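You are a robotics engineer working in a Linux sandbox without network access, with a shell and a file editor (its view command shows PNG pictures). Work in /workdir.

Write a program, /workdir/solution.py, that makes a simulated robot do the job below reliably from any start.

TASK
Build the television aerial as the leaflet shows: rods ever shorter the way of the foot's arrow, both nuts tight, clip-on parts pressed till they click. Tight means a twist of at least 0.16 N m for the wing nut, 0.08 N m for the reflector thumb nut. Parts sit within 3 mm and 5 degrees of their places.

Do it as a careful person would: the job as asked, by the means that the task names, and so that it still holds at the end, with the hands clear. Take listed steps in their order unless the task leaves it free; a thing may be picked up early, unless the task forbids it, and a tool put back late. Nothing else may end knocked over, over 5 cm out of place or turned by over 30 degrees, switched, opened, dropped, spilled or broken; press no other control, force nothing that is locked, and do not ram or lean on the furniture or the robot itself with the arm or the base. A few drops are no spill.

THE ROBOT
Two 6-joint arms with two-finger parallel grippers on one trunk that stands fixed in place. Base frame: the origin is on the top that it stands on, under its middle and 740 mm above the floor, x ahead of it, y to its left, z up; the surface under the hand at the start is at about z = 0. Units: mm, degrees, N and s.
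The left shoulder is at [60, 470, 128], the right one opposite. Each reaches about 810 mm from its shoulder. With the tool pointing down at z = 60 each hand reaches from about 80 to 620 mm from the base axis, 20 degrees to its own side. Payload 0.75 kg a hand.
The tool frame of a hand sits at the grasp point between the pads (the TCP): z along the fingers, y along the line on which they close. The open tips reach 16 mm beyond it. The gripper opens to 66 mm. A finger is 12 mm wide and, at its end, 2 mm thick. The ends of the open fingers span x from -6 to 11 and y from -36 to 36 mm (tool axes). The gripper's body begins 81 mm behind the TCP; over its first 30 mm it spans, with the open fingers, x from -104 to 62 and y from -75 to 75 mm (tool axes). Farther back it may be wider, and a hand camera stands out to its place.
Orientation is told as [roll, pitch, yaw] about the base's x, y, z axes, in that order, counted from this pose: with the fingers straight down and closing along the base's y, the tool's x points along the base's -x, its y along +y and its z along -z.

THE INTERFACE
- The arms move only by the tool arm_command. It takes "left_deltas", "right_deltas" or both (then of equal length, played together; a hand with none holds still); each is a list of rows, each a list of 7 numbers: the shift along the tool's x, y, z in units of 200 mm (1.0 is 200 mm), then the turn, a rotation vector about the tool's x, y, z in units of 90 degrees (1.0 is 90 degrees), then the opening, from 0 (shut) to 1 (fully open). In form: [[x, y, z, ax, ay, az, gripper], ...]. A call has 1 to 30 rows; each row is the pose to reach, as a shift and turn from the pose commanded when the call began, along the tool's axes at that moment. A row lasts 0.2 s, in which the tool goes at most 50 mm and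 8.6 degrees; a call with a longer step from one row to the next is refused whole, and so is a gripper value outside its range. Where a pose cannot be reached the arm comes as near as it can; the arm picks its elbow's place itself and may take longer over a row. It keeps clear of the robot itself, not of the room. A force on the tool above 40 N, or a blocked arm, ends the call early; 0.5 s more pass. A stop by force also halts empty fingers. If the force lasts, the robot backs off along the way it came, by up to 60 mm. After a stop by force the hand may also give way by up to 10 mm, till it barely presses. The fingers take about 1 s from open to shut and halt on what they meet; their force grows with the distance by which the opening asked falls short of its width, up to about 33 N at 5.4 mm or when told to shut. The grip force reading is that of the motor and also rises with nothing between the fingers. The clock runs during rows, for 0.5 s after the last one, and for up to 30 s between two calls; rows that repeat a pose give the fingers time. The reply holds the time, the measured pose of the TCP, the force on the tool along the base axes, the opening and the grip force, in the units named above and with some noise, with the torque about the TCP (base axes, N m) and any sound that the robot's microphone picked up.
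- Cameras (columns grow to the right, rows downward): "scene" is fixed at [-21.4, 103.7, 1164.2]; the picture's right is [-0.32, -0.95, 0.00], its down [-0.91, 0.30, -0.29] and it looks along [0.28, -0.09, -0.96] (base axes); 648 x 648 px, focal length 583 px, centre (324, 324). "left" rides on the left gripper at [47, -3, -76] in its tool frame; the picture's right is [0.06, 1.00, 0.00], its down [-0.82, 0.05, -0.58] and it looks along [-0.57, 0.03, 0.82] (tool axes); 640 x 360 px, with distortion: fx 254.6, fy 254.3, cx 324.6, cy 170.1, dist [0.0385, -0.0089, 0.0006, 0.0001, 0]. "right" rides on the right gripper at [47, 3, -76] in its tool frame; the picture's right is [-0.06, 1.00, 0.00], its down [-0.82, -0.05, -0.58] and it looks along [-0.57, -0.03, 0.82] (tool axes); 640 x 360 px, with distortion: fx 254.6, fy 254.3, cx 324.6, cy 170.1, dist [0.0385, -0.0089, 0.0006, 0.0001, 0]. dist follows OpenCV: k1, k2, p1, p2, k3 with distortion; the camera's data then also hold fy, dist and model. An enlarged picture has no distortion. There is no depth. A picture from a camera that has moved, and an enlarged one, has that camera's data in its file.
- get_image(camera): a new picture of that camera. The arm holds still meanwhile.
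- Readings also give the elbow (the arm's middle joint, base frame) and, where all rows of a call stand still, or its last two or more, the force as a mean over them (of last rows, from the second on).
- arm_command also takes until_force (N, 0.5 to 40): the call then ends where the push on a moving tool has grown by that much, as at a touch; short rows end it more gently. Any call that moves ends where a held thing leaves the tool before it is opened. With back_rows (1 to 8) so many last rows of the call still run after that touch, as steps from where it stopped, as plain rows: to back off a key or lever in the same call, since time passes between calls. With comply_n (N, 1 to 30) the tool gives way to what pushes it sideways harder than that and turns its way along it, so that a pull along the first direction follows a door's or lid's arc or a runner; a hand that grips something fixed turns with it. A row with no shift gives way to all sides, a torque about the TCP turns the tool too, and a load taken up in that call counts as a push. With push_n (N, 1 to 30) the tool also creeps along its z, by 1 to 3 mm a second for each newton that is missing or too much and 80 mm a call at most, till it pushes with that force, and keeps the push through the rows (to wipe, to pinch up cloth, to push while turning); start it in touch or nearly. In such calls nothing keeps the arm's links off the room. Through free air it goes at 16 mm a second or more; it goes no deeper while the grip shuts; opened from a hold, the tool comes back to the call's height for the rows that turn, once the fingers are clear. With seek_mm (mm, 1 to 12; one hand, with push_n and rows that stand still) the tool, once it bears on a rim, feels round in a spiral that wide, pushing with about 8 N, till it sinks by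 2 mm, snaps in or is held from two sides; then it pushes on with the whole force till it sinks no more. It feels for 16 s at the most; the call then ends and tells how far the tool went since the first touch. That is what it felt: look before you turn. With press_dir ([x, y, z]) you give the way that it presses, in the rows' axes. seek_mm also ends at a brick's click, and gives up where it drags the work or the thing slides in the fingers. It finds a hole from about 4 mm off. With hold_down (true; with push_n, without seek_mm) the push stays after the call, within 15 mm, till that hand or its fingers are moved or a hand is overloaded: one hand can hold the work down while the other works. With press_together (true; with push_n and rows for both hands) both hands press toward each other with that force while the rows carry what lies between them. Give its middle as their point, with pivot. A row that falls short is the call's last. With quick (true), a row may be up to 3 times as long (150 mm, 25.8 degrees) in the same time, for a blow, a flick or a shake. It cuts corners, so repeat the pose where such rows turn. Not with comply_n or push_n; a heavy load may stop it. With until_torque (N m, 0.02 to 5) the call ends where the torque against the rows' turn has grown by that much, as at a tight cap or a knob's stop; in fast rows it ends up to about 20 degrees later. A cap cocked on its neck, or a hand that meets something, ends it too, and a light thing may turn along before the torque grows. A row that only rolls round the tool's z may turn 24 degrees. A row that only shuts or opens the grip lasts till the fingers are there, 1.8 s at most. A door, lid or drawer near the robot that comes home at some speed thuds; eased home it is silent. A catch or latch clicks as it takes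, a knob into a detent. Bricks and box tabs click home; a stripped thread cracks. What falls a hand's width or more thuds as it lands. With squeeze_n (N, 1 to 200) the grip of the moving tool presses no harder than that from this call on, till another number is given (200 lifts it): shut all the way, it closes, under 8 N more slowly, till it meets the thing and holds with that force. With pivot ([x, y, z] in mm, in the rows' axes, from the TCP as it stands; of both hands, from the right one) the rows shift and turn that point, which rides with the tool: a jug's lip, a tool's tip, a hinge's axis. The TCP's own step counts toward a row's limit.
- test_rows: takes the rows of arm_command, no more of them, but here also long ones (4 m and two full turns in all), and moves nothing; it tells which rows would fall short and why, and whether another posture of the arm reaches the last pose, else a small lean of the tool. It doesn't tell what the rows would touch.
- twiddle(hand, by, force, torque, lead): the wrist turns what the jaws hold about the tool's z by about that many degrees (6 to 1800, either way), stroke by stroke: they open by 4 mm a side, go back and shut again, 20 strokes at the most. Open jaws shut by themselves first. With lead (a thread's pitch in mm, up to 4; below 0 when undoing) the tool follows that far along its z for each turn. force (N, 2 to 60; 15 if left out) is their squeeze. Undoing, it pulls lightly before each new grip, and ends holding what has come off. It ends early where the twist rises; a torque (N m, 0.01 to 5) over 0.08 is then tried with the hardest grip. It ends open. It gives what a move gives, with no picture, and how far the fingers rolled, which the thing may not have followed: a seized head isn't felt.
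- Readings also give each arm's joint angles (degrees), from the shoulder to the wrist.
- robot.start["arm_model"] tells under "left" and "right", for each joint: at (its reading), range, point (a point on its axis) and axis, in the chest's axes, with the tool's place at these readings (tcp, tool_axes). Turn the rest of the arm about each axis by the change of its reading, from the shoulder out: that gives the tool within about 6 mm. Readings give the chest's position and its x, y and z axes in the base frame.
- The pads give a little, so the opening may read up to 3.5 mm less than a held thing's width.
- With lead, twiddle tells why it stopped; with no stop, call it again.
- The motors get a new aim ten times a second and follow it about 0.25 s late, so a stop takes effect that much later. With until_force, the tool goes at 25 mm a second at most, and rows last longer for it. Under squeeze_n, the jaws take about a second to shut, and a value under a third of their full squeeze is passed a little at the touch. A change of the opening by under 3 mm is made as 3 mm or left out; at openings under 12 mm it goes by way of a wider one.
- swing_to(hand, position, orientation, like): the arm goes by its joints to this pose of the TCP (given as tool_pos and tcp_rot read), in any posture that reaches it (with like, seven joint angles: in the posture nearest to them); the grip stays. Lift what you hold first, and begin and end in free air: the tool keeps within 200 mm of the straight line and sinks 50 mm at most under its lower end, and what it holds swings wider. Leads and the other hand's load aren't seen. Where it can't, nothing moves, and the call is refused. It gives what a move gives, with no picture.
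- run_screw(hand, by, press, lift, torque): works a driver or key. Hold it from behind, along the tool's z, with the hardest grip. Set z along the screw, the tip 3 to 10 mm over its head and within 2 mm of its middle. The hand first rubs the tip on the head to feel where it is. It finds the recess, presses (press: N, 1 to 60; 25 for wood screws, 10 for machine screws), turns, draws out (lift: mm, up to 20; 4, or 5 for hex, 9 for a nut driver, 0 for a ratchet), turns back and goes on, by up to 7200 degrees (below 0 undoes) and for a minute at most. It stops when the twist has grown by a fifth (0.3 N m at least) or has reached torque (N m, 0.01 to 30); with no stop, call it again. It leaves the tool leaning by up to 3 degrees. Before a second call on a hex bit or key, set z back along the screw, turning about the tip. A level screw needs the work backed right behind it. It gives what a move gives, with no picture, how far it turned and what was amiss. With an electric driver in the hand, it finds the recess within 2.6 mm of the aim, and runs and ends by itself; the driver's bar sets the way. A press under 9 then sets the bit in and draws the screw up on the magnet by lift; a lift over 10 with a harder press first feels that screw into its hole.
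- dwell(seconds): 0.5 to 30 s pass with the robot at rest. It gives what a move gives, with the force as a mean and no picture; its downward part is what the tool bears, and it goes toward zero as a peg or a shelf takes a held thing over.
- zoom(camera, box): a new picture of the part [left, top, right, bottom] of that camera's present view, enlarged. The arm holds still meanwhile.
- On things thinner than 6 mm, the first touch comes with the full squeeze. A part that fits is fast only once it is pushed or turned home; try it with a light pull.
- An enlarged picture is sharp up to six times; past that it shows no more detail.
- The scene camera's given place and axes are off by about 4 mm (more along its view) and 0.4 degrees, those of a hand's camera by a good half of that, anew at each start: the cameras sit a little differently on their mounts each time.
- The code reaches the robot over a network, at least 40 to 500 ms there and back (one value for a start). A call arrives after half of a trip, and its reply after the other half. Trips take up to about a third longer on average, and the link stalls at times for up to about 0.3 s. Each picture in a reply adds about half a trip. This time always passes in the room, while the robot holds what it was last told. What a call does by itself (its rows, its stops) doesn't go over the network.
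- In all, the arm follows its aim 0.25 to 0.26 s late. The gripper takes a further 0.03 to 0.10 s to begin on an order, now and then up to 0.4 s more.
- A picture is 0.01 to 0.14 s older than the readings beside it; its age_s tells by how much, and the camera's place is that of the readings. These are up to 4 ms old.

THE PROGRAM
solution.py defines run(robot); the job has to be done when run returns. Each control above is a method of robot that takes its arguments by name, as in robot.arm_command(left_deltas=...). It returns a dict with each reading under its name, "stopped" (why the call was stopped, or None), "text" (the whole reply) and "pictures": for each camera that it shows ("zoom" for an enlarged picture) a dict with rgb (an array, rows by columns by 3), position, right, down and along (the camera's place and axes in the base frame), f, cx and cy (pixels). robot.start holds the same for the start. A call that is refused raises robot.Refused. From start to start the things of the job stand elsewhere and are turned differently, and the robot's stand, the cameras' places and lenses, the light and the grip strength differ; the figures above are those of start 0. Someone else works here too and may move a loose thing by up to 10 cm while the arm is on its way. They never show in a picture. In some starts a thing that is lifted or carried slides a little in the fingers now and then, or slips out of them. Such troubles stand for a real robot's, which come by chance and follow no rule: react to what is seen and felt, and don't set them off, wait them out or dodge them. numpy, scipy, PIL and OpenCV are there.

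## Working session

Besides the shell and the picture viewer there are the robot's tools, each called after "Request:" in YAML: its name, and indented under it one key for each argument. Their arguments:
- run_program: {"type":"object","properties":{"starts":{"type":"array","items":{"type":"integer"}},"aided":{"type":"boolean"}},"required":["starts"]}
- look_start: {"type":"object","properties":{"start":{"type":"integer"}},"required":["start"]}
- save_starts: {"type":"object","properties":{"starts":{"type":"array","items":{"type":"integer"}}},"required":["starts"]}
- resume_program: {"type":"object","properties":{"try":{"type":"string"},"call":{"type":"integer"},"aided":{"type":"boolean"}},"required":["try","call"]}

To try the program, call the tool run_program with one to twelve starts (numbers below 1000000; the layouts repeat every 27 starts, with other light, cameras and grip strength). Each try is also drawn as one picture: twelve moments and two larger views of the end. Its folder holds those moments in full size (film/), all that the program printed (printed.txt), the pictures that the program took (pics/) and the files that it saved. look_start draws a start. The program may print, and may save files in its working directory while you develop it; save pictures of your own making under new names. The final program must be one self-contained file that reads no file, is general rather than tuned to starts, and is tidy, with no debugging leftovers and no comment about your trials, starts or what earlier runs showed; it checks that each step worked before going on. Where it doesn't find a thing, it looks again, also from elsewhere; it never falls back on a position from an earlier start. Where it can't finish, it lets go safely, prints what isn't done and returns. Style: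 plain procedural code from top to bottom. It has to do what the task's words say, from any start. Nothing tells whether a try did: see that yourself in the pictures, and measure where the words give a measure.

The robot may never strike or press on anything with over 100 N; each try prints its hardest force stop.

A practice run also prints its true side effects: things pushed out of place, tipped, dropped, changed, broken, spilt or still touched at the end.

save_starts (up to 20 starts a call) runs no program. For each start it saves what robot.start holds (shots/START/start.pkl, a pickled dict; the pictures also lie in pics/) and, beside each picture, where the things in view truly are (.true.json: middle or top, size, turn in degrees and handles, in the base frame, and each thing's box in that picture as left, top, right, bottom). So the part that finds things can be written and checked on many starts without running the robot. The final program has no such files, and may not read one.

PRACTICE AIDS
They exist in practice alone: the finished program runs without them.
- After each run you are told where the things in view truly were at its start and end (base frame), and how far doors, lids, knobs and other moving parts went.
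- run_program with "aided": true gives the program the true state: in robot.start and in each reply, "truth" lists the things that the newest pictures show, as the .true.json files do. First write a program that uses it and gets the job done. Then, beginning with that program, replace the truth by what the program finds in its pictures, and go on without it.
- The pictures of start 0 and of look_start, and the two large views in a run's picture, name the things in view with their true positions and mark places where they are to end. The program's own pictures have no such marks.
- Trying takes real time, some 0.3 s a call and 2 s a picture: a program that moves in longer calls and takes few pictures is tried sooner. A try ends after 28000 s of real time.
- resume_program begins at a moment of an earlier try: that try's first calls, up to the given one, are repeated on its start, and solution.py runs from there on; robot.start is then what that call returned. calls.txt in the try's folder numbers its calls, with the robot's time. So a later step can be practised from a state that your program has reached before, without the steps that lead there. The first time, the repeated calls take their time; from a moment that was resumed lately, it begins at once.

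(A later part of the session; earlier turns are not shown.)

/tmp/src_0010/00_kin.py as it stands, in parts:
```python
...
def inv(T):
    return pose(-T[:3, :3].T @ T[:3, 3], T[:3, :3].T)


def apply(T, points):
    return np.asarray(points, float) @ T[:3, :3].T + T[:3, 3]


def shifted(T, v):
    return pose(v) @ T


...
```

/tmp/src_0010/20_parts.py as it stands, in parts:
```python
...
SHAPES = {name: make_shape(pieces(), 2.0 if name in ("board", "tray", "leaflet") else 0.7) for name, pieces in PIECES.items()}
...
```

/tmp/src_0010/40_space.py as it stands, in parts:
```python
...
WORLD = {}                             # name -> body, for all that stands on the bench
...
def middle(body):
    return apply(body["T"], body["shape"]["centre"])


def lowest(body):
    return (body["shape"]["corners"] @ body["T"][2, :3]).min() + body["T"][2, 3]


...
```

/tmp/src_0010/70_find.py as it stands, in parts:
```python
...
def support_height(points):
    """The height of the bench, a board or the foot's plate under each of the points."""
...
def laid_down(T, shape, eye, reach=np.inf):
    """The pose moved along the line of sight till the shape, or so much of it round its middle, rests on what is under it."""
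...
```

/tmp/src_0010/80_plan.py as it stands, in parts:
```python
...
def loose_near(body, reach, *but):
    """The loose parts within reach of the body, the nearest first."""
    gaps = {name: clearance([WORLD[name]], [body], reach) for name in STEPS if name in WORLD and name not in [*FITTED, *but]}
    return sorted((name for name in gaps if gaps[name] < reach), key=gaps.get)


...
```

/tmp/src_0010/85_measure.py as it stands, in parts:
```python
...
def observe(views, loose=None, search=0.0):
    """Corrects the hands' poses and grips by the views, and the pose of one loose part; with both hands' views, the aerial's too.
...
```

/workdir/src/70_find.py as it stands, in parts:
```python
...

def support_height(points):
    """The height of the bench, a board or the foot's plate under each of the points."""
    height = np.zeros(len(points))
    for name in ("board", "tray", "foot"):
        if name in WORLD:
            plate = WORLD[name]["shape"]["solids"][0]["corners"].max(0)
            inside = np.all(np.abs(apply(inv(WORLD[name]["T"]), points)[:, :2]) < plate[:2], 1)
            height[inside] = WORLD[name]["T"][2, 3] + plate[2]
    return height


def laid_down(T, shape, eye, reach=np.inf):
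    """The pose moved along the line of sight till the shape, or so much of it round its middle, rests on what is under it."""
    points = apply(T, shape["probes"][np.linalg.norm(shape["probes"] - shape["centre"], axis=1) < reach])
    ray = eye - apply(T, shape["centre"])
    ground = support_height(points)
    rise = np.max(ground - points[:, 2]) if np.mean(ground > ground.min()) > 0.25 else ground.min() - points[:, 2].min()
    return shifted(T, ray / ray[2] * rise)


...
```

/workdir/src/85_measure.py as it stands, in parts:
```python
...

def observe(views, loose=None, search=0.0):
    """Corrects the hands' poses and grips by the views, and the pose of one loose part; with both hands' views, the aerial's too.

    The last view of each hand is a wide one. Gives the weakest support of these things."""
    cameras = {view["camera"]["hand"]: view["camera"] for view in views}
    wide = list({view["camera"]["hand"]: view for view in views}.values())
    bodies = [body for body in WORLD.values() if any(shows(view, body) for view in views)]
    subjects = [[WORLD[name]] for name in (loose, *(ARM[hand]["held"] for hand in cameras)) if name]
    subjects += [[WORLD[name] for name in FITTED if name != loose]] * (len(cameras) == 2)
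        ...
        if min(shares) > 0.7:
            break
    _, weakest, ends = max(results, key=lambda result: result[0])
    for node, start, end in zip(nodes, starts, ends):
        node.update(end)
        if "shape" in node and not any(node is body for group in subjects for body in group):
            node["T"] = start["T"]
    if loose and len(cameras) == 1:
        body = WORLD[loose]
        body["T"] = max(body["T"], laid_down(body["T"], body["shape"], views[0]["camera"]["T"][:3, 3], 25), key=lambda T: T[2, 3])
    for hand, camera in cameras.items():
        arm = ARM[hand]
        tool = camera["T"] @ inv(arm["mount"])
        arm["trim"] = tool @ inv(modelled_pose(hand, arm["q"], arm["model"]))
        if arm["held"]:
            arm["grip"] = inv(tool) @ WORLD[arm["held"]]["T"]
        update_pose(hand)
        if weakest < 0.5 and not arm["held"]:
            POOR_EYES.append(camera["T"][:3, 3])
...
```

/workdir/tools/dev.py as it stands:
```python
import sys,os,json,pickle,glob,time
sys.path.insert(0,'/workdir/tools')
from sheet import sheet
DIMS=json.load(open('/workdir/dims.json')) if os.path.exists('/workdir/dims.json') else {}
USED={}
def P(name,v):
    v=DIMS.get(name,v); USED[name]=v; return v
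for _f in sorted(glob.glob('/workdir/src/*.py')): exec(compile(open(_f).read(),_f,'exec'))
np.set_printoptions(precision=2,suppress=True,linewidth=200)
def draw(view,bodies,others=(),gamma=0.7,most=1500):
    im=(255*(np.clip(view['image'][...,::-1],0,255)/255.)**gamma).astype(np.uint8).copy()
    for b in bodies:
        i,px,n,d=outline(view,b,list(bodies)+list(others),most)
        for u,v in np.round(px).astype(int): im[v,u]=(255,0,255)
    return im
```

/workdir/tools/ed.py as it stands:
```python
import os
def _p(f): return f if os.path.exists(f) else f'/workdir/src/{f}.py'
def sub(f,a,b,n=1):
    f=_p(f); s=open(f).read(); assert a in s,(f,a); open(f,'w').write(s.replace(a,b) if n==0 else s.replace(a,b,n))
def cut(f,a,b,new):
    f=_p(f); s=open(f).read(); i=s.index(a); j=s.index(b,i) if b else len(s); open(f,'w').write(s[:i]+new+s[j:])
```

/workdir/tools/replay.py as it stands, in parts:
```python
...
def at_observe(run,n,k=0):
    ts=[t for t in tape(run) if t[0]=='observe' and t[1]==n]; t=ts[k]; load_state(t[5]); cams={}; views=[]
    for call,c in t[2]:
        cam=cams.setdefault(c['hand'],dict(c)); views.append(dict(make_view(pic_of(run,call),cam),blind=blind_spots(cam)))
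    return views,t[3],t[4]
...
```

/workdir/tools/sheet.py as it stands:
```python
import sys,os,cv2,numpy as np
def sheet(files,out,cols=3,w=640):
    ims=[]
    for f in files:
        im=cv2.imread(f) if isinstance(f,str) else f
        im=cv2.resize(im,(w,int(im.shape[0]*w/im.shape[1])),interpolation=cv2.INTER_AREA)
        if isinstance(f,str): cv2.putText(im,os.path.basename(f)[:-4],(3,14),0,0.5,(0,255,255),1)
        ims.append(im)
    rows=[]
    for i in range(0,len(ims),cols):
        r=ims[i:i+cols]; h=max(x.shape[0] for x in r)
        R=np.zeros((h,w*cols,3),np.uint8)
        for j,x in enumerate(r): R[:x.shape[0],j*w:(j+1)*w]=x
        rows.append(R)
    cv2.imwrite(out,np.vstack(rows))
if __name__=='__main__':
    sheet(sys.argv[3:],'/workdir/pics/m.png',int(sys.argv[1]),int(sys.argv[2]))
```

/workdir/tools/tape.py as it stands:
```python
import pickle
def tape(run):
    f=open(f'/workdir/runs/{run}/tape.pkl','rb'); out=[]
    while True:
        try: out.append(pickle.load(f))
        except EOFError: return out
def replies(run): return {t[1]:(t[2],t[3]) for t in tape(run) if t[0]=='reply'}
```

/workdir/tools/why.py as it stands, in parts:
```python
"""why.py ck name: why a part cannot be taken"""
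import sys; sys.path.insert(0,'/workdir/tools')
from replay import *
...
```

```bash
cd /workdir && cat src/20_parts.py src/75_survey.py
```

```text
# ---------------------------------------------------------------- the kit (mm; x: the way of the arrow, z: up)

RODS = {"red": (200, -55), "orange": (188, 44), "yellow": (176, 84),
        "green": (164, 124), "blue": (152, 164), "white": (140, 202)}   # length, place on the boom
STUD_AT, DIPOLE_AT = -170, -120


def channel(x, width, leg, web, colour):
    """An upturned U that straddles the boom; z = 0 is where it lies on the boom."""
    inner, outer, chamfer = 7.75, width / 2, 1.7
    side = [(inner, 0), (outer, 0), (outer, -leg), (inner + chamfer, -leg), (inner, chamfer - leg)]
    return [block(x, width, (0, web), colour)] + mirrored(lambda s: [prism([(s * y, z) for y, z in side], 0, *span(x), colour)])


def walls(x, y, wall, z, colour):
    return mirrored(lambda s: [block(sorted((s * x / 2, s * (x / 2 - wall))), y, z, colour),
                               block(x - 2 * wall, sorted((s * y / 2, s * (y / 2 - wall))), z, colour)])


def bore(low, high, diameter):
    return [hole(0, high, diameter), hole(0, low, diameter, -1)]


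def rod_pieces(colour):
    half = RODS[colour][0] / 2
    return channel(14, 21.9, 12, 12.8, colour) + [tube((0, -half, 8.7), (0, half, 8.7), 5.4, "metal", sides=12)]


def foot_pieces():
    top, arrow = 11.7, [(50, -4), (80, -4), (80, -11), (100, 0), (80, 11), (80, 4), (50, 4)]
    socket = mirrored(lambda s: [block(sorted((s * 11.45, s * 15.3)), 26.2, (top, 40), "black"),
                                 block(26.2, sorted((s * 11.45, s * 15.3)), (top, 40), "black")])
    return [block(240, 110, (0, top), "dark"), mark([(x, y, top) for x, y in arrow], EZ)] + socket


def mast_pieces():
    bolt = [post(0, 96, 119, 5, "metal", sides=12), post(0, 119, 121, 4, "metal", sides=12)]
    cheeks = mirrored(lambda s: [block(64, sorted((s * 7.75, s * 11)), (96, 102), "black")])
    return [block(20, 20, (0, 92), "metal"), block(64, 22, (92, 96), "black")] + bolt + cheeks


def boom_pieces():
    pegs = [post(x, 0, 2, 3.6, "metal", sides=10) for x in [DIPOLE_AT] + [x for _, x in RODS.values()]]
    return [block(420, 15, (-15, 0), "metal"), *bore(-15, 0, 5.5), post(STUD_AT, 0, 9.3, 4, "metal", sides=10)] + pegs


def clamp_pieces():
    return channel(30, 22, 8, 3, "metal") + bore(0, 3, 5.5)


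def wing_nut_pieces():
    wing = [(6, 1.5), (17, 8.3), (18, 16), (11, 17), (5, 9)]
    wings = mirrored(lambda s: [prism([(s * x, z) for x, z in wing], 1, *span(3), "metal")])
    return [post(0, 0, 9, 13.8, "metal"), *bore(0, 9, 5.6)] + wings


def reflector_pieces():
    bars = [tube((-34, -125, z), (-34, 125, z), 5.6, "metal", sides=12) for z in (14, 47, 80)]
    return channel((-40, 10), 22, 12, 3.7, "black") + [block((-40, -28), 14.6, (3.7, 88.5), "black"), hole(0, 3.7, 4.4)] + bars


def thumb_nut_pieces():
    return [post(0, 0, 4, 11, "brass"), post(0, 4, 14, 16.1, "brass"), *bore(0, 14, 4.5)]


def dipole_pieces():
    bend = [(11 * np.cos(a), 102 + 11 * np.sin(a)) for a in np.radians([0, 45, 90, 135, 180])]
    path = [(11, 22)] + bend + [(-11, 22)]
    loop = mirrored(lambda s: [tube((p[0], s * p[1], 11.5), (q[0], s * q[1], 11.5), 5.2, "metal", sides=10, caps=False)
                               for p, q in zip(path, path[1:])])
    box = [block(38, 44, (3.5, 7), "black")] + walls(38, 44, 3, (7, 24), "black")
    return channel(30, 22, 12, 3.5, "black") + box + loop


def balun_pieces():
    hexagon = [(6.5 * np.cos(a), 6.5 * np.sin(a)) for a in np.radians(np.arange(6) * 60)]
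    socket = [prism(hexagon, 2, 1.8, 11.5, "mixed"), post(0, 11.5, 26.6, 9.4, "brass"), post(0, 26.6, 31, 9.4, "brass", end=4.2)]
    coils = mirrored(lambda s: [block(11.7, sorted((s * 10, s * 15.8)), (1.8, 5.5), "mixed")])
    return [block(31.2, 37.1, (0, 1.8), "board")] + socket + coils


def lid_pieces():
    return [block(43.1, 49.1, (0, 2.4), "grey"), *bore(0, 2.4, 10.3)] + walls(43.1, 49.1, 2, (-7.4, 0), "grey")


def cap_pieces():
    return [post(0, 0, 14.9, 16, "red"), post(0, 14.9, 17, 16, "red", end=11.6), hole(0, 0, 10, -1)]


def board_pieces():
    """The board that the kit comes on, with its holder for the mast and its rests for the rods, dipole and reflector."""
    x, y = -255.3, -115.2
    holder = mirrored(lambda s: [block(sorted((x + s * 11, x + s * 16.4)), (y - 9, y + 9), (8, 20), "wood"),
                                 block((x - 9, x + 9), sorted((y + s * 11, y + s * 16.4)), (8, 20), "wood")])
    rests = [block(along, (at - 7, at + 7), (8, 20), "wood")
             for along, at in (((240, 445), 45), ((-338, -302), 20), ((-423, -367), 20))]
    return [block(899.4, 339.4, (0, 8), "mat")] + holder + rests


def tray_pieces():
    return [block(170, 340, (0, 8), "mat")]


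def leaflet_pieces():
    """The card on its stand; it faces -y."""
    return [prism([(0, 6), (153, 260), (153, 0), (0, 0)], 0, -210, 210, "white")]


PIECES = {"board": board_pieces, "tray": tray_pieces, "leaflet": leaflet_pieces, "foot": foot_pieces, "mast": mast_pieces,
          "boom": boom_pieces, "clamp": clamp_pieces, "wing nut": wing_nut_pieces, "reflector": reflector_pieces,
          "thumb nut": thumb_nut_pieces, "dipole": dipole_pieces, "balun": balun_pieces, "lid": lid_pieces, "cap": cap_pieces}
SHAPES = {name: make_shape(pieces(), 2.0 if name in ("board", "tray", "leaflet") else 0.7) for name, pieces in PIECES.items()}
SHAPES.update({colour: make_shape(rod_pieces(colour)) for colour in RODS})

# The leaflet's steps in order. For each part: what it goes on, its place there, the turn after which it fits again,
# and how far over its place it first meets what it goes on.
STEPS = {"mast": ("foot", (0, 0, 14), 180, 26), "boom": ("mast", (0, 0, 111), 360, 25),
         "clamp": ("boom", (0, 0, 0), 180, 10), "wing nut": ("boom", (0, 0, 3), 30, 7),
         "reflector": ("boom", (STUD_AT, 0, 0), 360, 12), "thumb nut": ("boom", (STUD_AT, 0, 3.7), 30, 5.6),
         "dipole": ("boom", (DIPOLE_AT, 0, 0), 180, 12), "balun": ("dipole", (0, 0, 7), 180, 17),
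         "lid": ("dipole", (0, 0, 25), 180, 13), "cap": ("dipole", (0, 0, 27), 30, 11),
         **{colour: ("boom", (x, 0, 0), 180, 12) for colour, (_, x) in RODS.items()}}
ROUND = ("thumb nut", "cap")
SOFT = {"cap": 4}   # parts that give in a grip, and how hard they may be squeezed


# ---------------------------------------------------------------- the survey: what lies where, and how the arms truly stand

REJECTED = []   # (name, place) of what looked like a part from afar, but was none


def likely_spots(levels, name, colour, known):
    """The spots where the part may be, the likeliest first, each with the view that shows it."""
    spots, chosen = [], []
    for view, level in levels:
        spots += [(*seed, view) for seed in seeds(dict(level, free=free_pixels(level, known)), name, colour, 4)]
    for _, spot, view in sorted(spots, key=lambda s: -s[0]):
        if (sum(np.linalg.norm(spot - other) < 20 for _, other in chosen) < 2
                and not any(name == other and np.linalg.norm((spot - place)[:2]) < 25 for other, place in REJECTED)):
            chosen.append((view, spot))
    return chosen


def look_for(views, names):
    """Searches the views for the parts; those found go into the world. A view tells the "area" that it shows."""
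    levels = [(view, level_view(view, *view["area"], 1.0 if view["camera"] is SCENE else 0.7))
              for view in views if "area" in view]
    for name in names:
        known = [body for other, body in WORLD.items() if other != name]
        looks = [LOOKS[name]] + [STANDING_MAST] * (name == "mast")
        spots = [likely_spots(levels, name, look[0], known) for look in looks]
        for (first, last), (look, chosen) in itertools.product(((0, 2), (2, 4), (4, 8)), zip(looks, spots)):
            body = recognise(views, name, look, chosen[first:last], known)
            if (body and body["shown"] > 0.45 and body["score"] > max(0.86, WORLD.get(name, {}).get("score", 0))
                    and middle(body)[0] > BENCH[0, 0] - 60):
                WORLD[name] = body
                if body["score"] > 1.05:
                    break
    if "foot" in names and "foot" in WORLD:
        T = WORLD["foot"]["T"]
        WORLD["foot"]["T"] = pose([*T[:2, 3], 8], frame(T[:3, 3], T[:3, 1], EZ)[:3, :3])


def missing():
    return [name for name in LOOKS if name not in WORLD]


def register(view, degrees):
    """Finds the pose of a hand's camera, which may be off by so many degrees, from the known things."""
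    camera, bodies, results = view["camera"], standing(), []
    start = camera["T"]
    for roll in range(-degrees, degrees + 1, 2):
        camera["T"] = start @ pose(R=rot(EZ, roll))
        outlines = [outline(view, body, bodies, 60) for body in bodies]
        pixels, normals = (np.vstack([o[k] for o in outlines]) for k in (1, 2))
        if len(pixels) < 30:
            continue
        right, down = np.degrees(best_shift(view, pixels, normals, (0.03 + 0.024 * degrees) * view["f"]) / (1.15 * view["f"]))
        camera["T"] = camera["T"] @ pose(R=rot(EY, -right) @ rot(EX, down))
        ties = [tie(None, camera, 1.5 * degrees, degrees / 2, start)]
        information, _ = fit([view], bodies, [camera], ties, rounds=(14, 10, 6, 3), most=80)
        share = sum(b["matched"] * b["seen"] for b in bodies) / (30 + sum(b["seen"] for b in bodies))
        results.append((share, camera["T"], np.linalg.inv(information) + np.diag([1.5] * 3 + [np.radians(0.3)] * 3) ** 2))
    share, camera["T"], camera["doubt"] = max(results, key=lambda result: result[0], default=(0, start, None))
    return share > 0.45


def expected(camera):
    """Where a hand's camera stands, going by the arm's joints."""
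    arm = ARM[camera["hand"]]
    return modelled_pose(camera["hand"], camera["q"], arm["model"]) @ arm["mount"]


def mount_from(view):
    """Where the camera sits on its hand, going by the fingertips in its view."""
    arm, camera = ARM[view["camera"]["hand"]], view["camera"]
    tool = {"T": camera["T"] @ inv(arm["mount"])}
    tips = finger_bodies(tool["T"], arm["width"], FINGERTIPS)
    ties = [tie(None, tool, 3, 0.3)] + [tie(tool, tip, (0.01, 0.05, 0.01), 0.01) for tip in tips]
    fit([dict(view, blind=())], tips, [tool] + tips, ties, rounds=(22, 12, 6, 3))
    return inv(tool["T"]) @ camera["T"]


def fit_model(hand):
    """Fits the arm's errors to the camera poses that have been measured."""
    arm = ARM[hand]
    qs = np.array([camera["q"] for camera in arm["samples"]])
    seen = np.array([inv(camera["T"]) for camera in arm["samples"]])
    slack = np.diag([0.7] * 3 + [np.radians(0.12)] * 3) ** 2
    weights = np.array([np.linalg.inv(np.linalg.cholesky(camera["doubt"] + slack)) for camera in arm["samples"]])

    def misfit(scaled):
        errors = seen @ modelled_pose(hand, qs, scaled * MODEL_SPREAD) @ arm["mount"]
        errors = np.hstack([errors[:, :3, 3], Rotation.from_matrix(errors[:, :3, :3]).as_rotvec()])
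        return np.r_[np.einsum("nij,nj->ni", weights, errors).ravel(), scaled]

    arm["model"] = least_squares(misfit, arm["model"] / MODEL_SPREAD, loss="soft_l1", f_scale=2.0).x * MODEL_SPREAD
    update_pose(hand)


def adjust_all(views):
    """Fits all cameras and all things to all the views at once, and the arms to the cameras."""
    cameras = list({id(view["camera"]): view["camera"] for view in views if view["camera"] is not SCENE}.values())
    bodies = standing()
    for camera in cameras:
        if gap(camera["T"], expected(camera))[0] > 4:
            camera["T"] = expected(camera)
    ties = [tie(None, camera, 2, 0.5, expected(camera)) for camera in cameras] + [tie(None, SCENE, 5, 0.5)]
    for name, body in WORLD.items():
        flat = {"board": (0.01, 0.01), "tray": (3, 1), "leaflet": (5, 1), "foot": (3, 1)}.get(name)
        ties.append(tie(None, body, (flat[0], flat[0], 0.02), (0.02, 0.02, flat[1])) if flat else rest_tie(body))
    information, _ = fit(views, bodies, cameras + [SCENE] + bodies, ties, rounds=(7, 3), most=150)
    doubts = np.linalg.inv(information)
    for i, camera in enumerate(cameras):
        camera["doubt"] = doubts[6 * i:6 * i + 6, 6 * i:6 * i + 6]
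    for hand in {camera["hand"] for camera in cameras}:
        fit_model(hand)


def complete(views):
    """Brings all views into agreement, drops what they do not bear out and looks for what is missing."""
    for _ in range(2):
        adjust_all(views)
        for name in LOOKS:
            if name in WORLD and WORLD[name]["matched"] < 0.62:
                del WORLD[name]
        if missing():
            look_for(views, missing())
    adjust_all(views)


def arrow_shows(views, T):
    """How much brighter than its plate the foot is where it has its arrow, if it lies at T."""
    points, ratios = apply(T, np.array([(x, y, 13.0) for y in (0, 18) for x in (56, 65, 74, 83, 89)])), []
    for view in views:
        local = apply(inv(view["camera"]["T"]), points)
        pixels = np.int32(project(view, local))
        seen = np.all((pixels > 0) & (pixels < view["size"]), 1)
        seen &= in_sight(view["camera"]["T"][:3, 3], points, standing() + blind(view))
        bright = np.zeros(len(points))
        bright[seen] = view["image"][pixels[seen, 1], pixels[seen, 0]].mean(1) + 12
        ratios += [on / beside for on, beside in bright.reshape(2, -1).T if on and beside]
    return np.median(ratios or [1])


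def heed_arrow(views):
    """Makes sure which way round the foot lies."""
    foot = WORLD["foot"]
    foot["T"] = max(foot["T"], foot["T"] @ pose(R=rot(EZ, 180)), key=lambda T: arrow_shows(views, T))
    if arrow_shows(views, foot["T"]) < 1.25:
        raise Trouble("the foot's arrow is not to be seen")


def learn_from(view):
    """Uses a hand's wide view to know the arm better. Tells whether it was of use."""
    camera = view["camera"]
    arm = ARM[camera["hand"]]
    if not (len(arm["samples"]) > 1 and register(view, 2) or register(view, 4 if len(arm["samples"]) > 2 else 8)):
        return False
    arm["samples"].append(camera)
    fit_model(camera["hand"])
    return True


def scan_aims(hand):
    """Spots spread over the hand's half of the bench, first those with most known things round them."""
    board, s = WORLD["board"]["T"][:3, 3], -SIDE[hand]
    aims = [np.array([x, y, 10.0]) for x, y in ((board[0] + 25, board[1] + 70 * s), (board[0] + 50, board[1] + 300 * s),
                                                (board[0] + 40, board[1] + 430 * s), (190, 300 * s), (200, 60 * s))]
    return sorted(aims, key=lambda aim: -min(3, sum(np.linalg.norm(middle(b) - aim) < 170 for b in standing("board"))))


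def survey():
    """Finds the things on the bench and calibrates both arms."""
    picture = RIG["robot"].start["pictures"]["scene"]
    SCENE.update(picture=picture, T=camera_pose(picture))
    for hand in HANDS:
        rest(hand)
    views = [scene_view()]
    find_fixtures(views[0])
    look_for(views, missing())
    for hand in HANDS:
        mounts = []
        for aim in scan_aims(hand):
            if go_and_look(hand, aim):
                camera = hand_camera(hand)
                wide, close = hand_view(camera), dict(hand_view(camera, aim, 260), area=(aim - 230, aim + 230))
                mounts.append(mount_from(close))
                ARM[hand]["mount"] = mounts[np.argmin([sum(gap(a, b)[0] for b in mounts) for a in mounts])]
                wide["blind"] = close["blind"] = blind_spots(camera)
                if learn_from(wide):
                    views += [wide, close]
        rest(hand)
        if len(ARM[hand]["samples"]) < 3:
            raise Trouble(f"the {hand} camera does not see enough of the bench")
    complete(views)
    if "foot" not in WORLD:
        raise Trouble("the foot is not to be found")
    heed_arrow(views)
    WORLD["foot"]["group"] = "aerial"
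```

```bash
cd /workdir && cat > /tmp/t1.py <<'EOF'
import sys; sys.path.insert(0,'/workdir/tools')
from replay import *
for run,n in (('059_start313',819),('059_start313',827),('059_start313',853),('059_start313',861),('059_start313',874),('059_start313',882),('059_start319',792)):
    for k in (0,1):
        try: views,loose,search=at_observe(run,n,k)
        except IndexError: continue
        before=WORLD[loose]['T']
        observe(views,loose,search)
        b=WORLD[loose]
        print(run,n,k,loose,middle(b).round(1),'low',round(lowest(b),1),'sup',round(b['support'],2))
EOF
python /tmp/t1.py
python - <<'EOF'
import sys; sys.path.insert(0,'/workdir/tools')
from ed import *
sub('70_find','''def support_height(points):
    """The height of the bench, a board or the foot's plate under each of the points."""''','''def support_height(points, inset=0):
    """The height of the bench, a board or the foot's plate under each of the points, with the plates' edges so far inset."""''')
sub('70_find','< plate[:2], 1)','< plate[:2] - inset, 1)')
sub('70_find','''    ground = support_height(points)
    rise =''','''    ground = support_height(points, 2)
    rise =''')
EOF
echo; python /tmp/t1.py; grep -n "wing nut" runs/059_start313/*.txt | grep -v log.txt | head -5; ls runs/059_start313 | grep -v "^o"
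```

```text
059_start313 819 0 wing nut [ 253.6 -468.8   11.5] low 3.2 sup 0.95
059_start313 819 1 wing nut [ 253.6 -468.4   11.9] low 4.3 sup 0.95
059_start313 827 0 wing nut [ 252.7 -468.9   10. ] low 2.2 sup 0.9
059_start313 853 0 wing nut [ 254.1 -468.9   12.7] low 4.4 sup 0.95
059_start313 853 1 wing nut [ 253.9 -468.9   12.2] low 3.9 sup 0.96
059_start313 861 0 wing nut [ 252.8 -469.     8.9] low 1.0 sup 0.84
059_start313 874 0 wing nut [ 254.  -468.9   12.6] low 4.2 sup 0.96
059_start313 874 1 wing nut [ 254.  -468.6   12.9] low 5.3 sup 0.95
059_start313 882 0 wing nut [ 251.9 -468.4    7.7] low -0.0 sup 0.87
059_start319 792 0 wing nut [ 257.7 -563.6   10.6] low 3.2 sup 0.78
059_start319 792 1 wing nut [ 257.7 -563.7   10.5] low 3.1 sup 0.78

059_start313 819 0 wing nut [ 253.6 -468.8   11.5] low 3.2 sup 0.95
059_start313 819 1 wing nut [ 253.6 -468.4   11.9] low 4.3 sup 0.95
059_start313 827 0 wing nut [ 252.7 -468.9   10. ] low 2.2 sup 0.9
059_start313 853 0 wing nut [ 254.1 -468.9   12.7] low 4.4 sup 0.95
059_start313 853 1 wing nut [ 253.9 -468.9   12.2] low 3.9 sup 0.96
059_start313 861 0 wing nut [ 252.8 -469.     8.9] low 1.0 sup 0.84
059_start313 874 0 wing nut [ 254.  -468.9   12.6] low 4.2 sup 0.96
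059_start313 874 1 wing nut [ 254.  -468.6   12.9] low 5.3 sup 0.95
059_start313 882 0 wing nut [ 251.9 -468.4    7.7] low -0.0 sup 0.87
059_start319 792 0 wing nut [ 257.7 -563.6   10.6] low 3.2 sup 0.78
059_start319 792 1 wing nut [ 257.7 -563.7   10.5] low 3.1 sup 0.78
runs/059_start313/printed.txt:2:[835] wing nut: the fingers do not get to the wing nut
runs/059_start313/printed.txt:3:[861] wing nut: there is no room for the fingers at the wing nut
runs/059_start313/printed.txt:4:[882] wing nut: there is no room for the fingers at the wing nut
runs/059_start313/printed.txt:5:[911] wing nut: the fingers do not get to the wing nut
runs/059_start313/printed.txt:6:[936] wing nut: there is no room for the fingers at the wing nut
calls.txt
ck_boom.pkl
ck_clamp.pkl
ck_end.pkl
ck_fail101.pkl
ck_fail102.pkl
ck_fail103.pkl
ck_fail104.pkl
ck_fail105.pkl
ck_fail106.pkl
ck_fail107.pkl
ck_fail108.pkl
ck_fail109.pkl
ck_lap0.pkl
ck_mast.pkl
ck_survey.pkl
film
film.png
log.txt
pics
printed.txt
solution.py
tape.pkl
```

```bash
cd /workdir && cat > /tmp/t1.py <<'EOF'
import sys; sys.path.insert(0,'/workdir/tools')
from replay import *
import dev
ld=dev.laid_down
def laid(T,shape,eye,reach=np.inf):
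    pts=apply(T,shape['probes']); 
    loc=apply(inv(WORLD['tray']['T']),pts); lb=apply(inv(WORLD['board']['T']),pts)
    print('  before lay: mid',apply(T,shape['centre']).round(1),'low',pts[:,2].min().round(1),'tray x',loc[:,0].min().round(1),loc[:,0].max().round(1),'board x',lb[:,0].min().round(1),lb[:,0].max().round(1))
    for ins in (0,2,3,4,6):
        g=support_height(pts,ins); print('    inset',ins,'share',np.mean(g>g.min()).round(2),'rise',np.max(g-pts[:,2]).round(1))
    return ld(T,shape,eye,reach)
dev.laid_down=laid
ims=[]
for run,n in (('059_start313',819),('059_start313',827),('059_start313',882),('059_start319',792)):
        views,loose,search=at_observe(run,n,0)
        observe(views,loose,search)
        b=WORLD[loose]
        print(run,n,loose,middle(b).round(1),'low',round(lowest(b),1),'sup',round(b['support'],2), 'tray',WORLD['tray']['T'][:3,3].round(1))
        ims.append(cv2.resize(draw(views[0],[b,WORLD['tray'],WORLD['board']]),(640,360)))
cv2.imwrite('/workdir/pics/m.png',np.vstack([np.hstack(ims[:2]),np.hstack(ims[2:])]))
EOF
python /tmp/t1.py
```

```text
  before lay: mid [ 253.6 -468.8   11.5] low 3.4 tray x -99.8 -75.5 board x 484.2 508.5
    inset 0 share 0.11 rise -3.4
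    inset 2 share 0.09 rise -3.4
    inset 3 share 0.07 rise -3.4
    inset 4 share 0.06 rise -3.4
    inset 6 share 0.05 rise -3.4
059_start313 819 wing nut [ 253.6 -468.8   11.5] low 3.2 sup 0.95 tray [ 341.8 -558.4   -0. ]
  before lay: mid [ 252.7 -468.9   10. ] low 2.2 tray x -99.6 -75.2 board x 484.4 508.8
    inset 0 share 0.11 rise -2.2
    inset 2 share 0.09 rise -2.2
    inset 3 share 0.07 rise -2.2
    inset 4 share 0.06 rise -2.2
    inset 6 share 0.05 rise -2.2
059_start313 827 wing nut [ 252.7 -468.9   10. ] low 2.2 sup 0.9 tray [ 341.8 -558.4   -0. ]
  before lay: mid [ 251.9 -468.4    7.7] low -0.1 tray x -100.1 -75.6 board x 483.9 508.4
    inset 0 share 0.1 rise 0.1
    inset 2 share 0.08 rise 0.1
    inset 3 share 0.07 rise 0.1
    inset 4 share 0.06 rise 0.1
    inset 6 share 0.05 rise 0.1
059_start313 882 wing nut [ 251.9 -468.4    7.7] low -0.0 sup 0.87 tray [ 341.8 -558.4   -0. ]
  before lay: mid [ 257.7 -563.6   10.6] low 3.4 tray x -112.7 -78.8 board x 471.2 505.1
    inset 0 share 0.09 rise -3.4
    inset 2 share 0.06 rise -3.4
    inset 3 share 0.06 rise -3.4
    inset 4 share 0.04 rise -3.4
    inset 6 share 0.01 rise -3.4
059_start319 792 wing nut [ 257.7 -563.6   10.6] low 3.2 sup 0.78 tray [ 312.5 -658.6    0. ]
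```

View /workdir/pics/m.png

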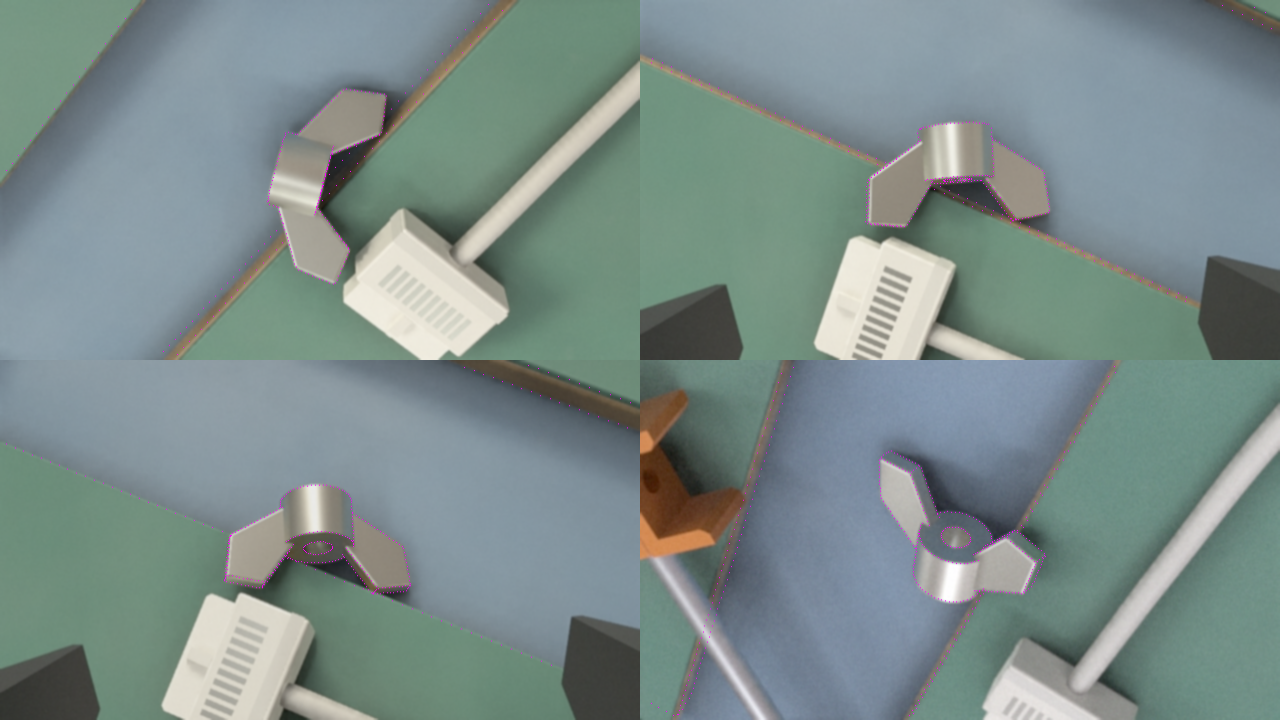

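```bash
cd /workdir && python - <<'EOF'
import sys; sys.path.insert(0,'/workdir/tools')
from ed import *
sub('70_find','''def support_height(points, inset=0):
    """The height of the bench, a board or the foot's plate under each of the points, with the plates' edges so far inset."""''','''def support_height(points):
    """The height of the bench, a board or the foot's plate under each of the points."""''')
sub('70_find','< plate[:2] - inset, 1)','< plate[:2], 1)')
sub('70_find','''    ground = support_height(points, 2)
    rise =''','''    ground = support_height(points)
    rise =''')
sub('85_measure','''        body = WORLD[loose]
        body["T"] = max(body["T"], laid_down(body["T"], body["shape"], views[0]["camera"]["T"][:3, 3], 25), key=lambda T: T[2, 3])
''','''        bring_to_rest(loose, views[0]["camera"]["T"][:3, 3])
''')
sub('85_measure','''def observe(views, loose=None''','''def bring_to_rest(name, eye):
    """One eye is unsure of distance: but a part does not sink into what is under it, nor does a small one hover over it."""
    body = WORLD[name]
    body["T"] = max(body["T"], laid_down(body["T"], body["shape"], eye, 25), key=lambda T: T[2, 3])
    points, ray = apply(body["T"], body["shape"]["probes"]), eye - middle(body)
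    air = np.min(points[:, 2] - support_height(points))
    if 0 < air < 6 and body["shape"]["radius"] < 25 and not loose_near(body, 2, name):
        body["T"] = shifted(body["T"], -ray / ray[2] * air)


def observe(views, loose=None''')
EOF
cat > /tmp/t1.py <<'EOF'
import sys; sys.path.insert(0,'/workdir/tools')
from replay import *
import dev
print({n:round(s['radius']) for n,s in SHAPES.items()})
bt=dev.bring_to_rest
def rest_(name,eye):
    b=WORLD[name]; z=b['T'][2,3]; pts=apply(b['T'],b['shape']['probes']); air=np.min(pts[:,2]-support_height(pts)); bt(name,eye); print(f"{name} up{b['T'][2,2]:.1f} air {air:.1f} moved {b['T'][2,3]-z:.1f};",end=' ')
dev.bring_to_rest=rest_
for run in sys.argv[1:]:
    print(run)
    last=None
    for t in tape(run):
        if t[0]=='observe' and t[3] in ('wing nut','thumb nut','cap','clamp') and len({c['hand'] for _,c in t[2]})==1 and t[4]>0:
            views,loose,search=at_observe(run,t[1],0)
            print(t[1],end=' '); observe(views,loose,search); print()
EOF
ls runs | grep 056; python /tmp/t1.py 059_start311 059_start312 2>&1 | tail -70
```

```text
056_start102
056_start74
056_start75
056_start76
056_start77
056_start78
056_start79
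056_start80
{'board': 481, 'tray': 190, 'leaflet': 259, 'foot': 134, 'mast': 62, 'boom': 210, 'clamp': 19, 'wing nut': 20, 'reflector': 134, 'thumb nut': 11, 'dipole': 115, 'balun': 29, 'lid': 33, 'cap': 12, 'red': 101, 'orange': 95, 'yellow': 89, 'green': 83, 'blue': 77, 'white': 71}
059_start311
142 clamp up0.9 air 3.4 moved -3.4; 
207 clamp up0.9 air 0.2 moved -0.2; 
235 wing nut up0.0 air -0.0 moved 0.0; 
247 wing nut up0.0 air -1.1 moved 1.1; 
278 wing nut up0.0 air -1.0 moved 1.0; 
290 wing nut up0.0 air -1.0 moved 1.0; 
406 wing nut up-0.0 air -1.7 moved 1.7; 
418 wing nut up0.0 air -1.7 moved 1.7; 
467 thumb nut up1.0 air 0.3 moved -0.3; 
532 thumb nut up1.0 air 0.1 moved -0.1; 
605 cap up1.0 air -0.1 moved 0.1; 
609 cap up1.0 air -0.0 moved 0.0; 
629 cap up1.0 air -0.1 moved 0.1; 
816 clamp up1.0 air -0.0 moved 0.0; 
822 clamp up1.0 air -0.1 moved 0.1; 
857 wing nut up-0.0 air -2.0 moved 2.0; 
866 wing nut up0.0 air 0.1 moved -0.1; 
889 wing nut up-0.0 air -2.4 moved 2.4; 
902 wing nut up0.0 air -3.6 moved 3.6; 
926 wing nut up0.0 air -1.3 moved 1.3; 
935 wing nut up0.0 air -2.9 moved 2.9; 
957 wing nut up1.0 air -0.0 moved 0.0; 
968 wing nut up1.0 air 0.0 moved -0.0; 
1239 thumb nut up1.0 air 0.2 moved -0.2; 
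1257 thumb nut up1.0 air 0.1 moved -0.1; 
1627 cap up1.0 air -0.1 moved 0.1; 
1633 cap up1.0 air -0.0 moved 0.0; 
059_start312
247 clamp up1.0 air -0.1 moved 0.1; 
254 clamp up1.0 air 0.0 moved -0.0; 
275 clamp up1.0 air 0.5 moved -0.5; 
279 wing nut up0.0 air 0.1 moved -0.1; 
285 wing nut up-0.0 air 0.7 moved -0.7; 
304 wing nut up-0.6 air -1.0 moved 1.0; 
334 thumb nut up1.0 air 1.9 moved -1.9; 
425 thumb nut up1.0 air 2.5 moved -2.5; 
488 cap up-0.0 air -0.5 moved 0.5; 
492 cap up-0.0 air -0.0 moved 0.0; 
510 cap up-0.0 air -0.0 moved 0.0; 
782 clamp up1.0 air 0.0 moved -0.0; 
789 clamp up1.0 air -0.0 moved 0.0; 
840 wing nut up-0.6 air -2.0 moved 2.0; 
847 wing nut up-0.6 air -1.1 moved 1.1; 
875 wing nut up-0.0 air -1.1 moved 1.1; 
884 wing nut up0.0 air -2.4 moved 2.4; 
905 wing nut up0.0 air -0.6 moved 0.6; 
914 wing nut up0.0 air 0.8 moved -0.8; 
938 wing nut up1.0 air 0.1 moved -0.1; 
944 wing nut up1.0 air 0.1 moved -0.1; 
1169 thumb nut up1.0 air 0.1 moved -0.1; 
1173 thumb nut up1.0 air 0.1 moved -0.1; 
1194 thumb nut up1.0 air 0.1 moved -0.1; 
1199 thumb nut up1.0 air 0.0 moved -0.0; 
1553 cap up0.0 air -0.1 moved 0.1; 
1558 cap up-0.0 air -0.3 moved 0.3; 
1582 cap up1.0 air -0.2 moved 0.2; 
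1590 cap up1.0 air -0.3 moved 0.3; 
```

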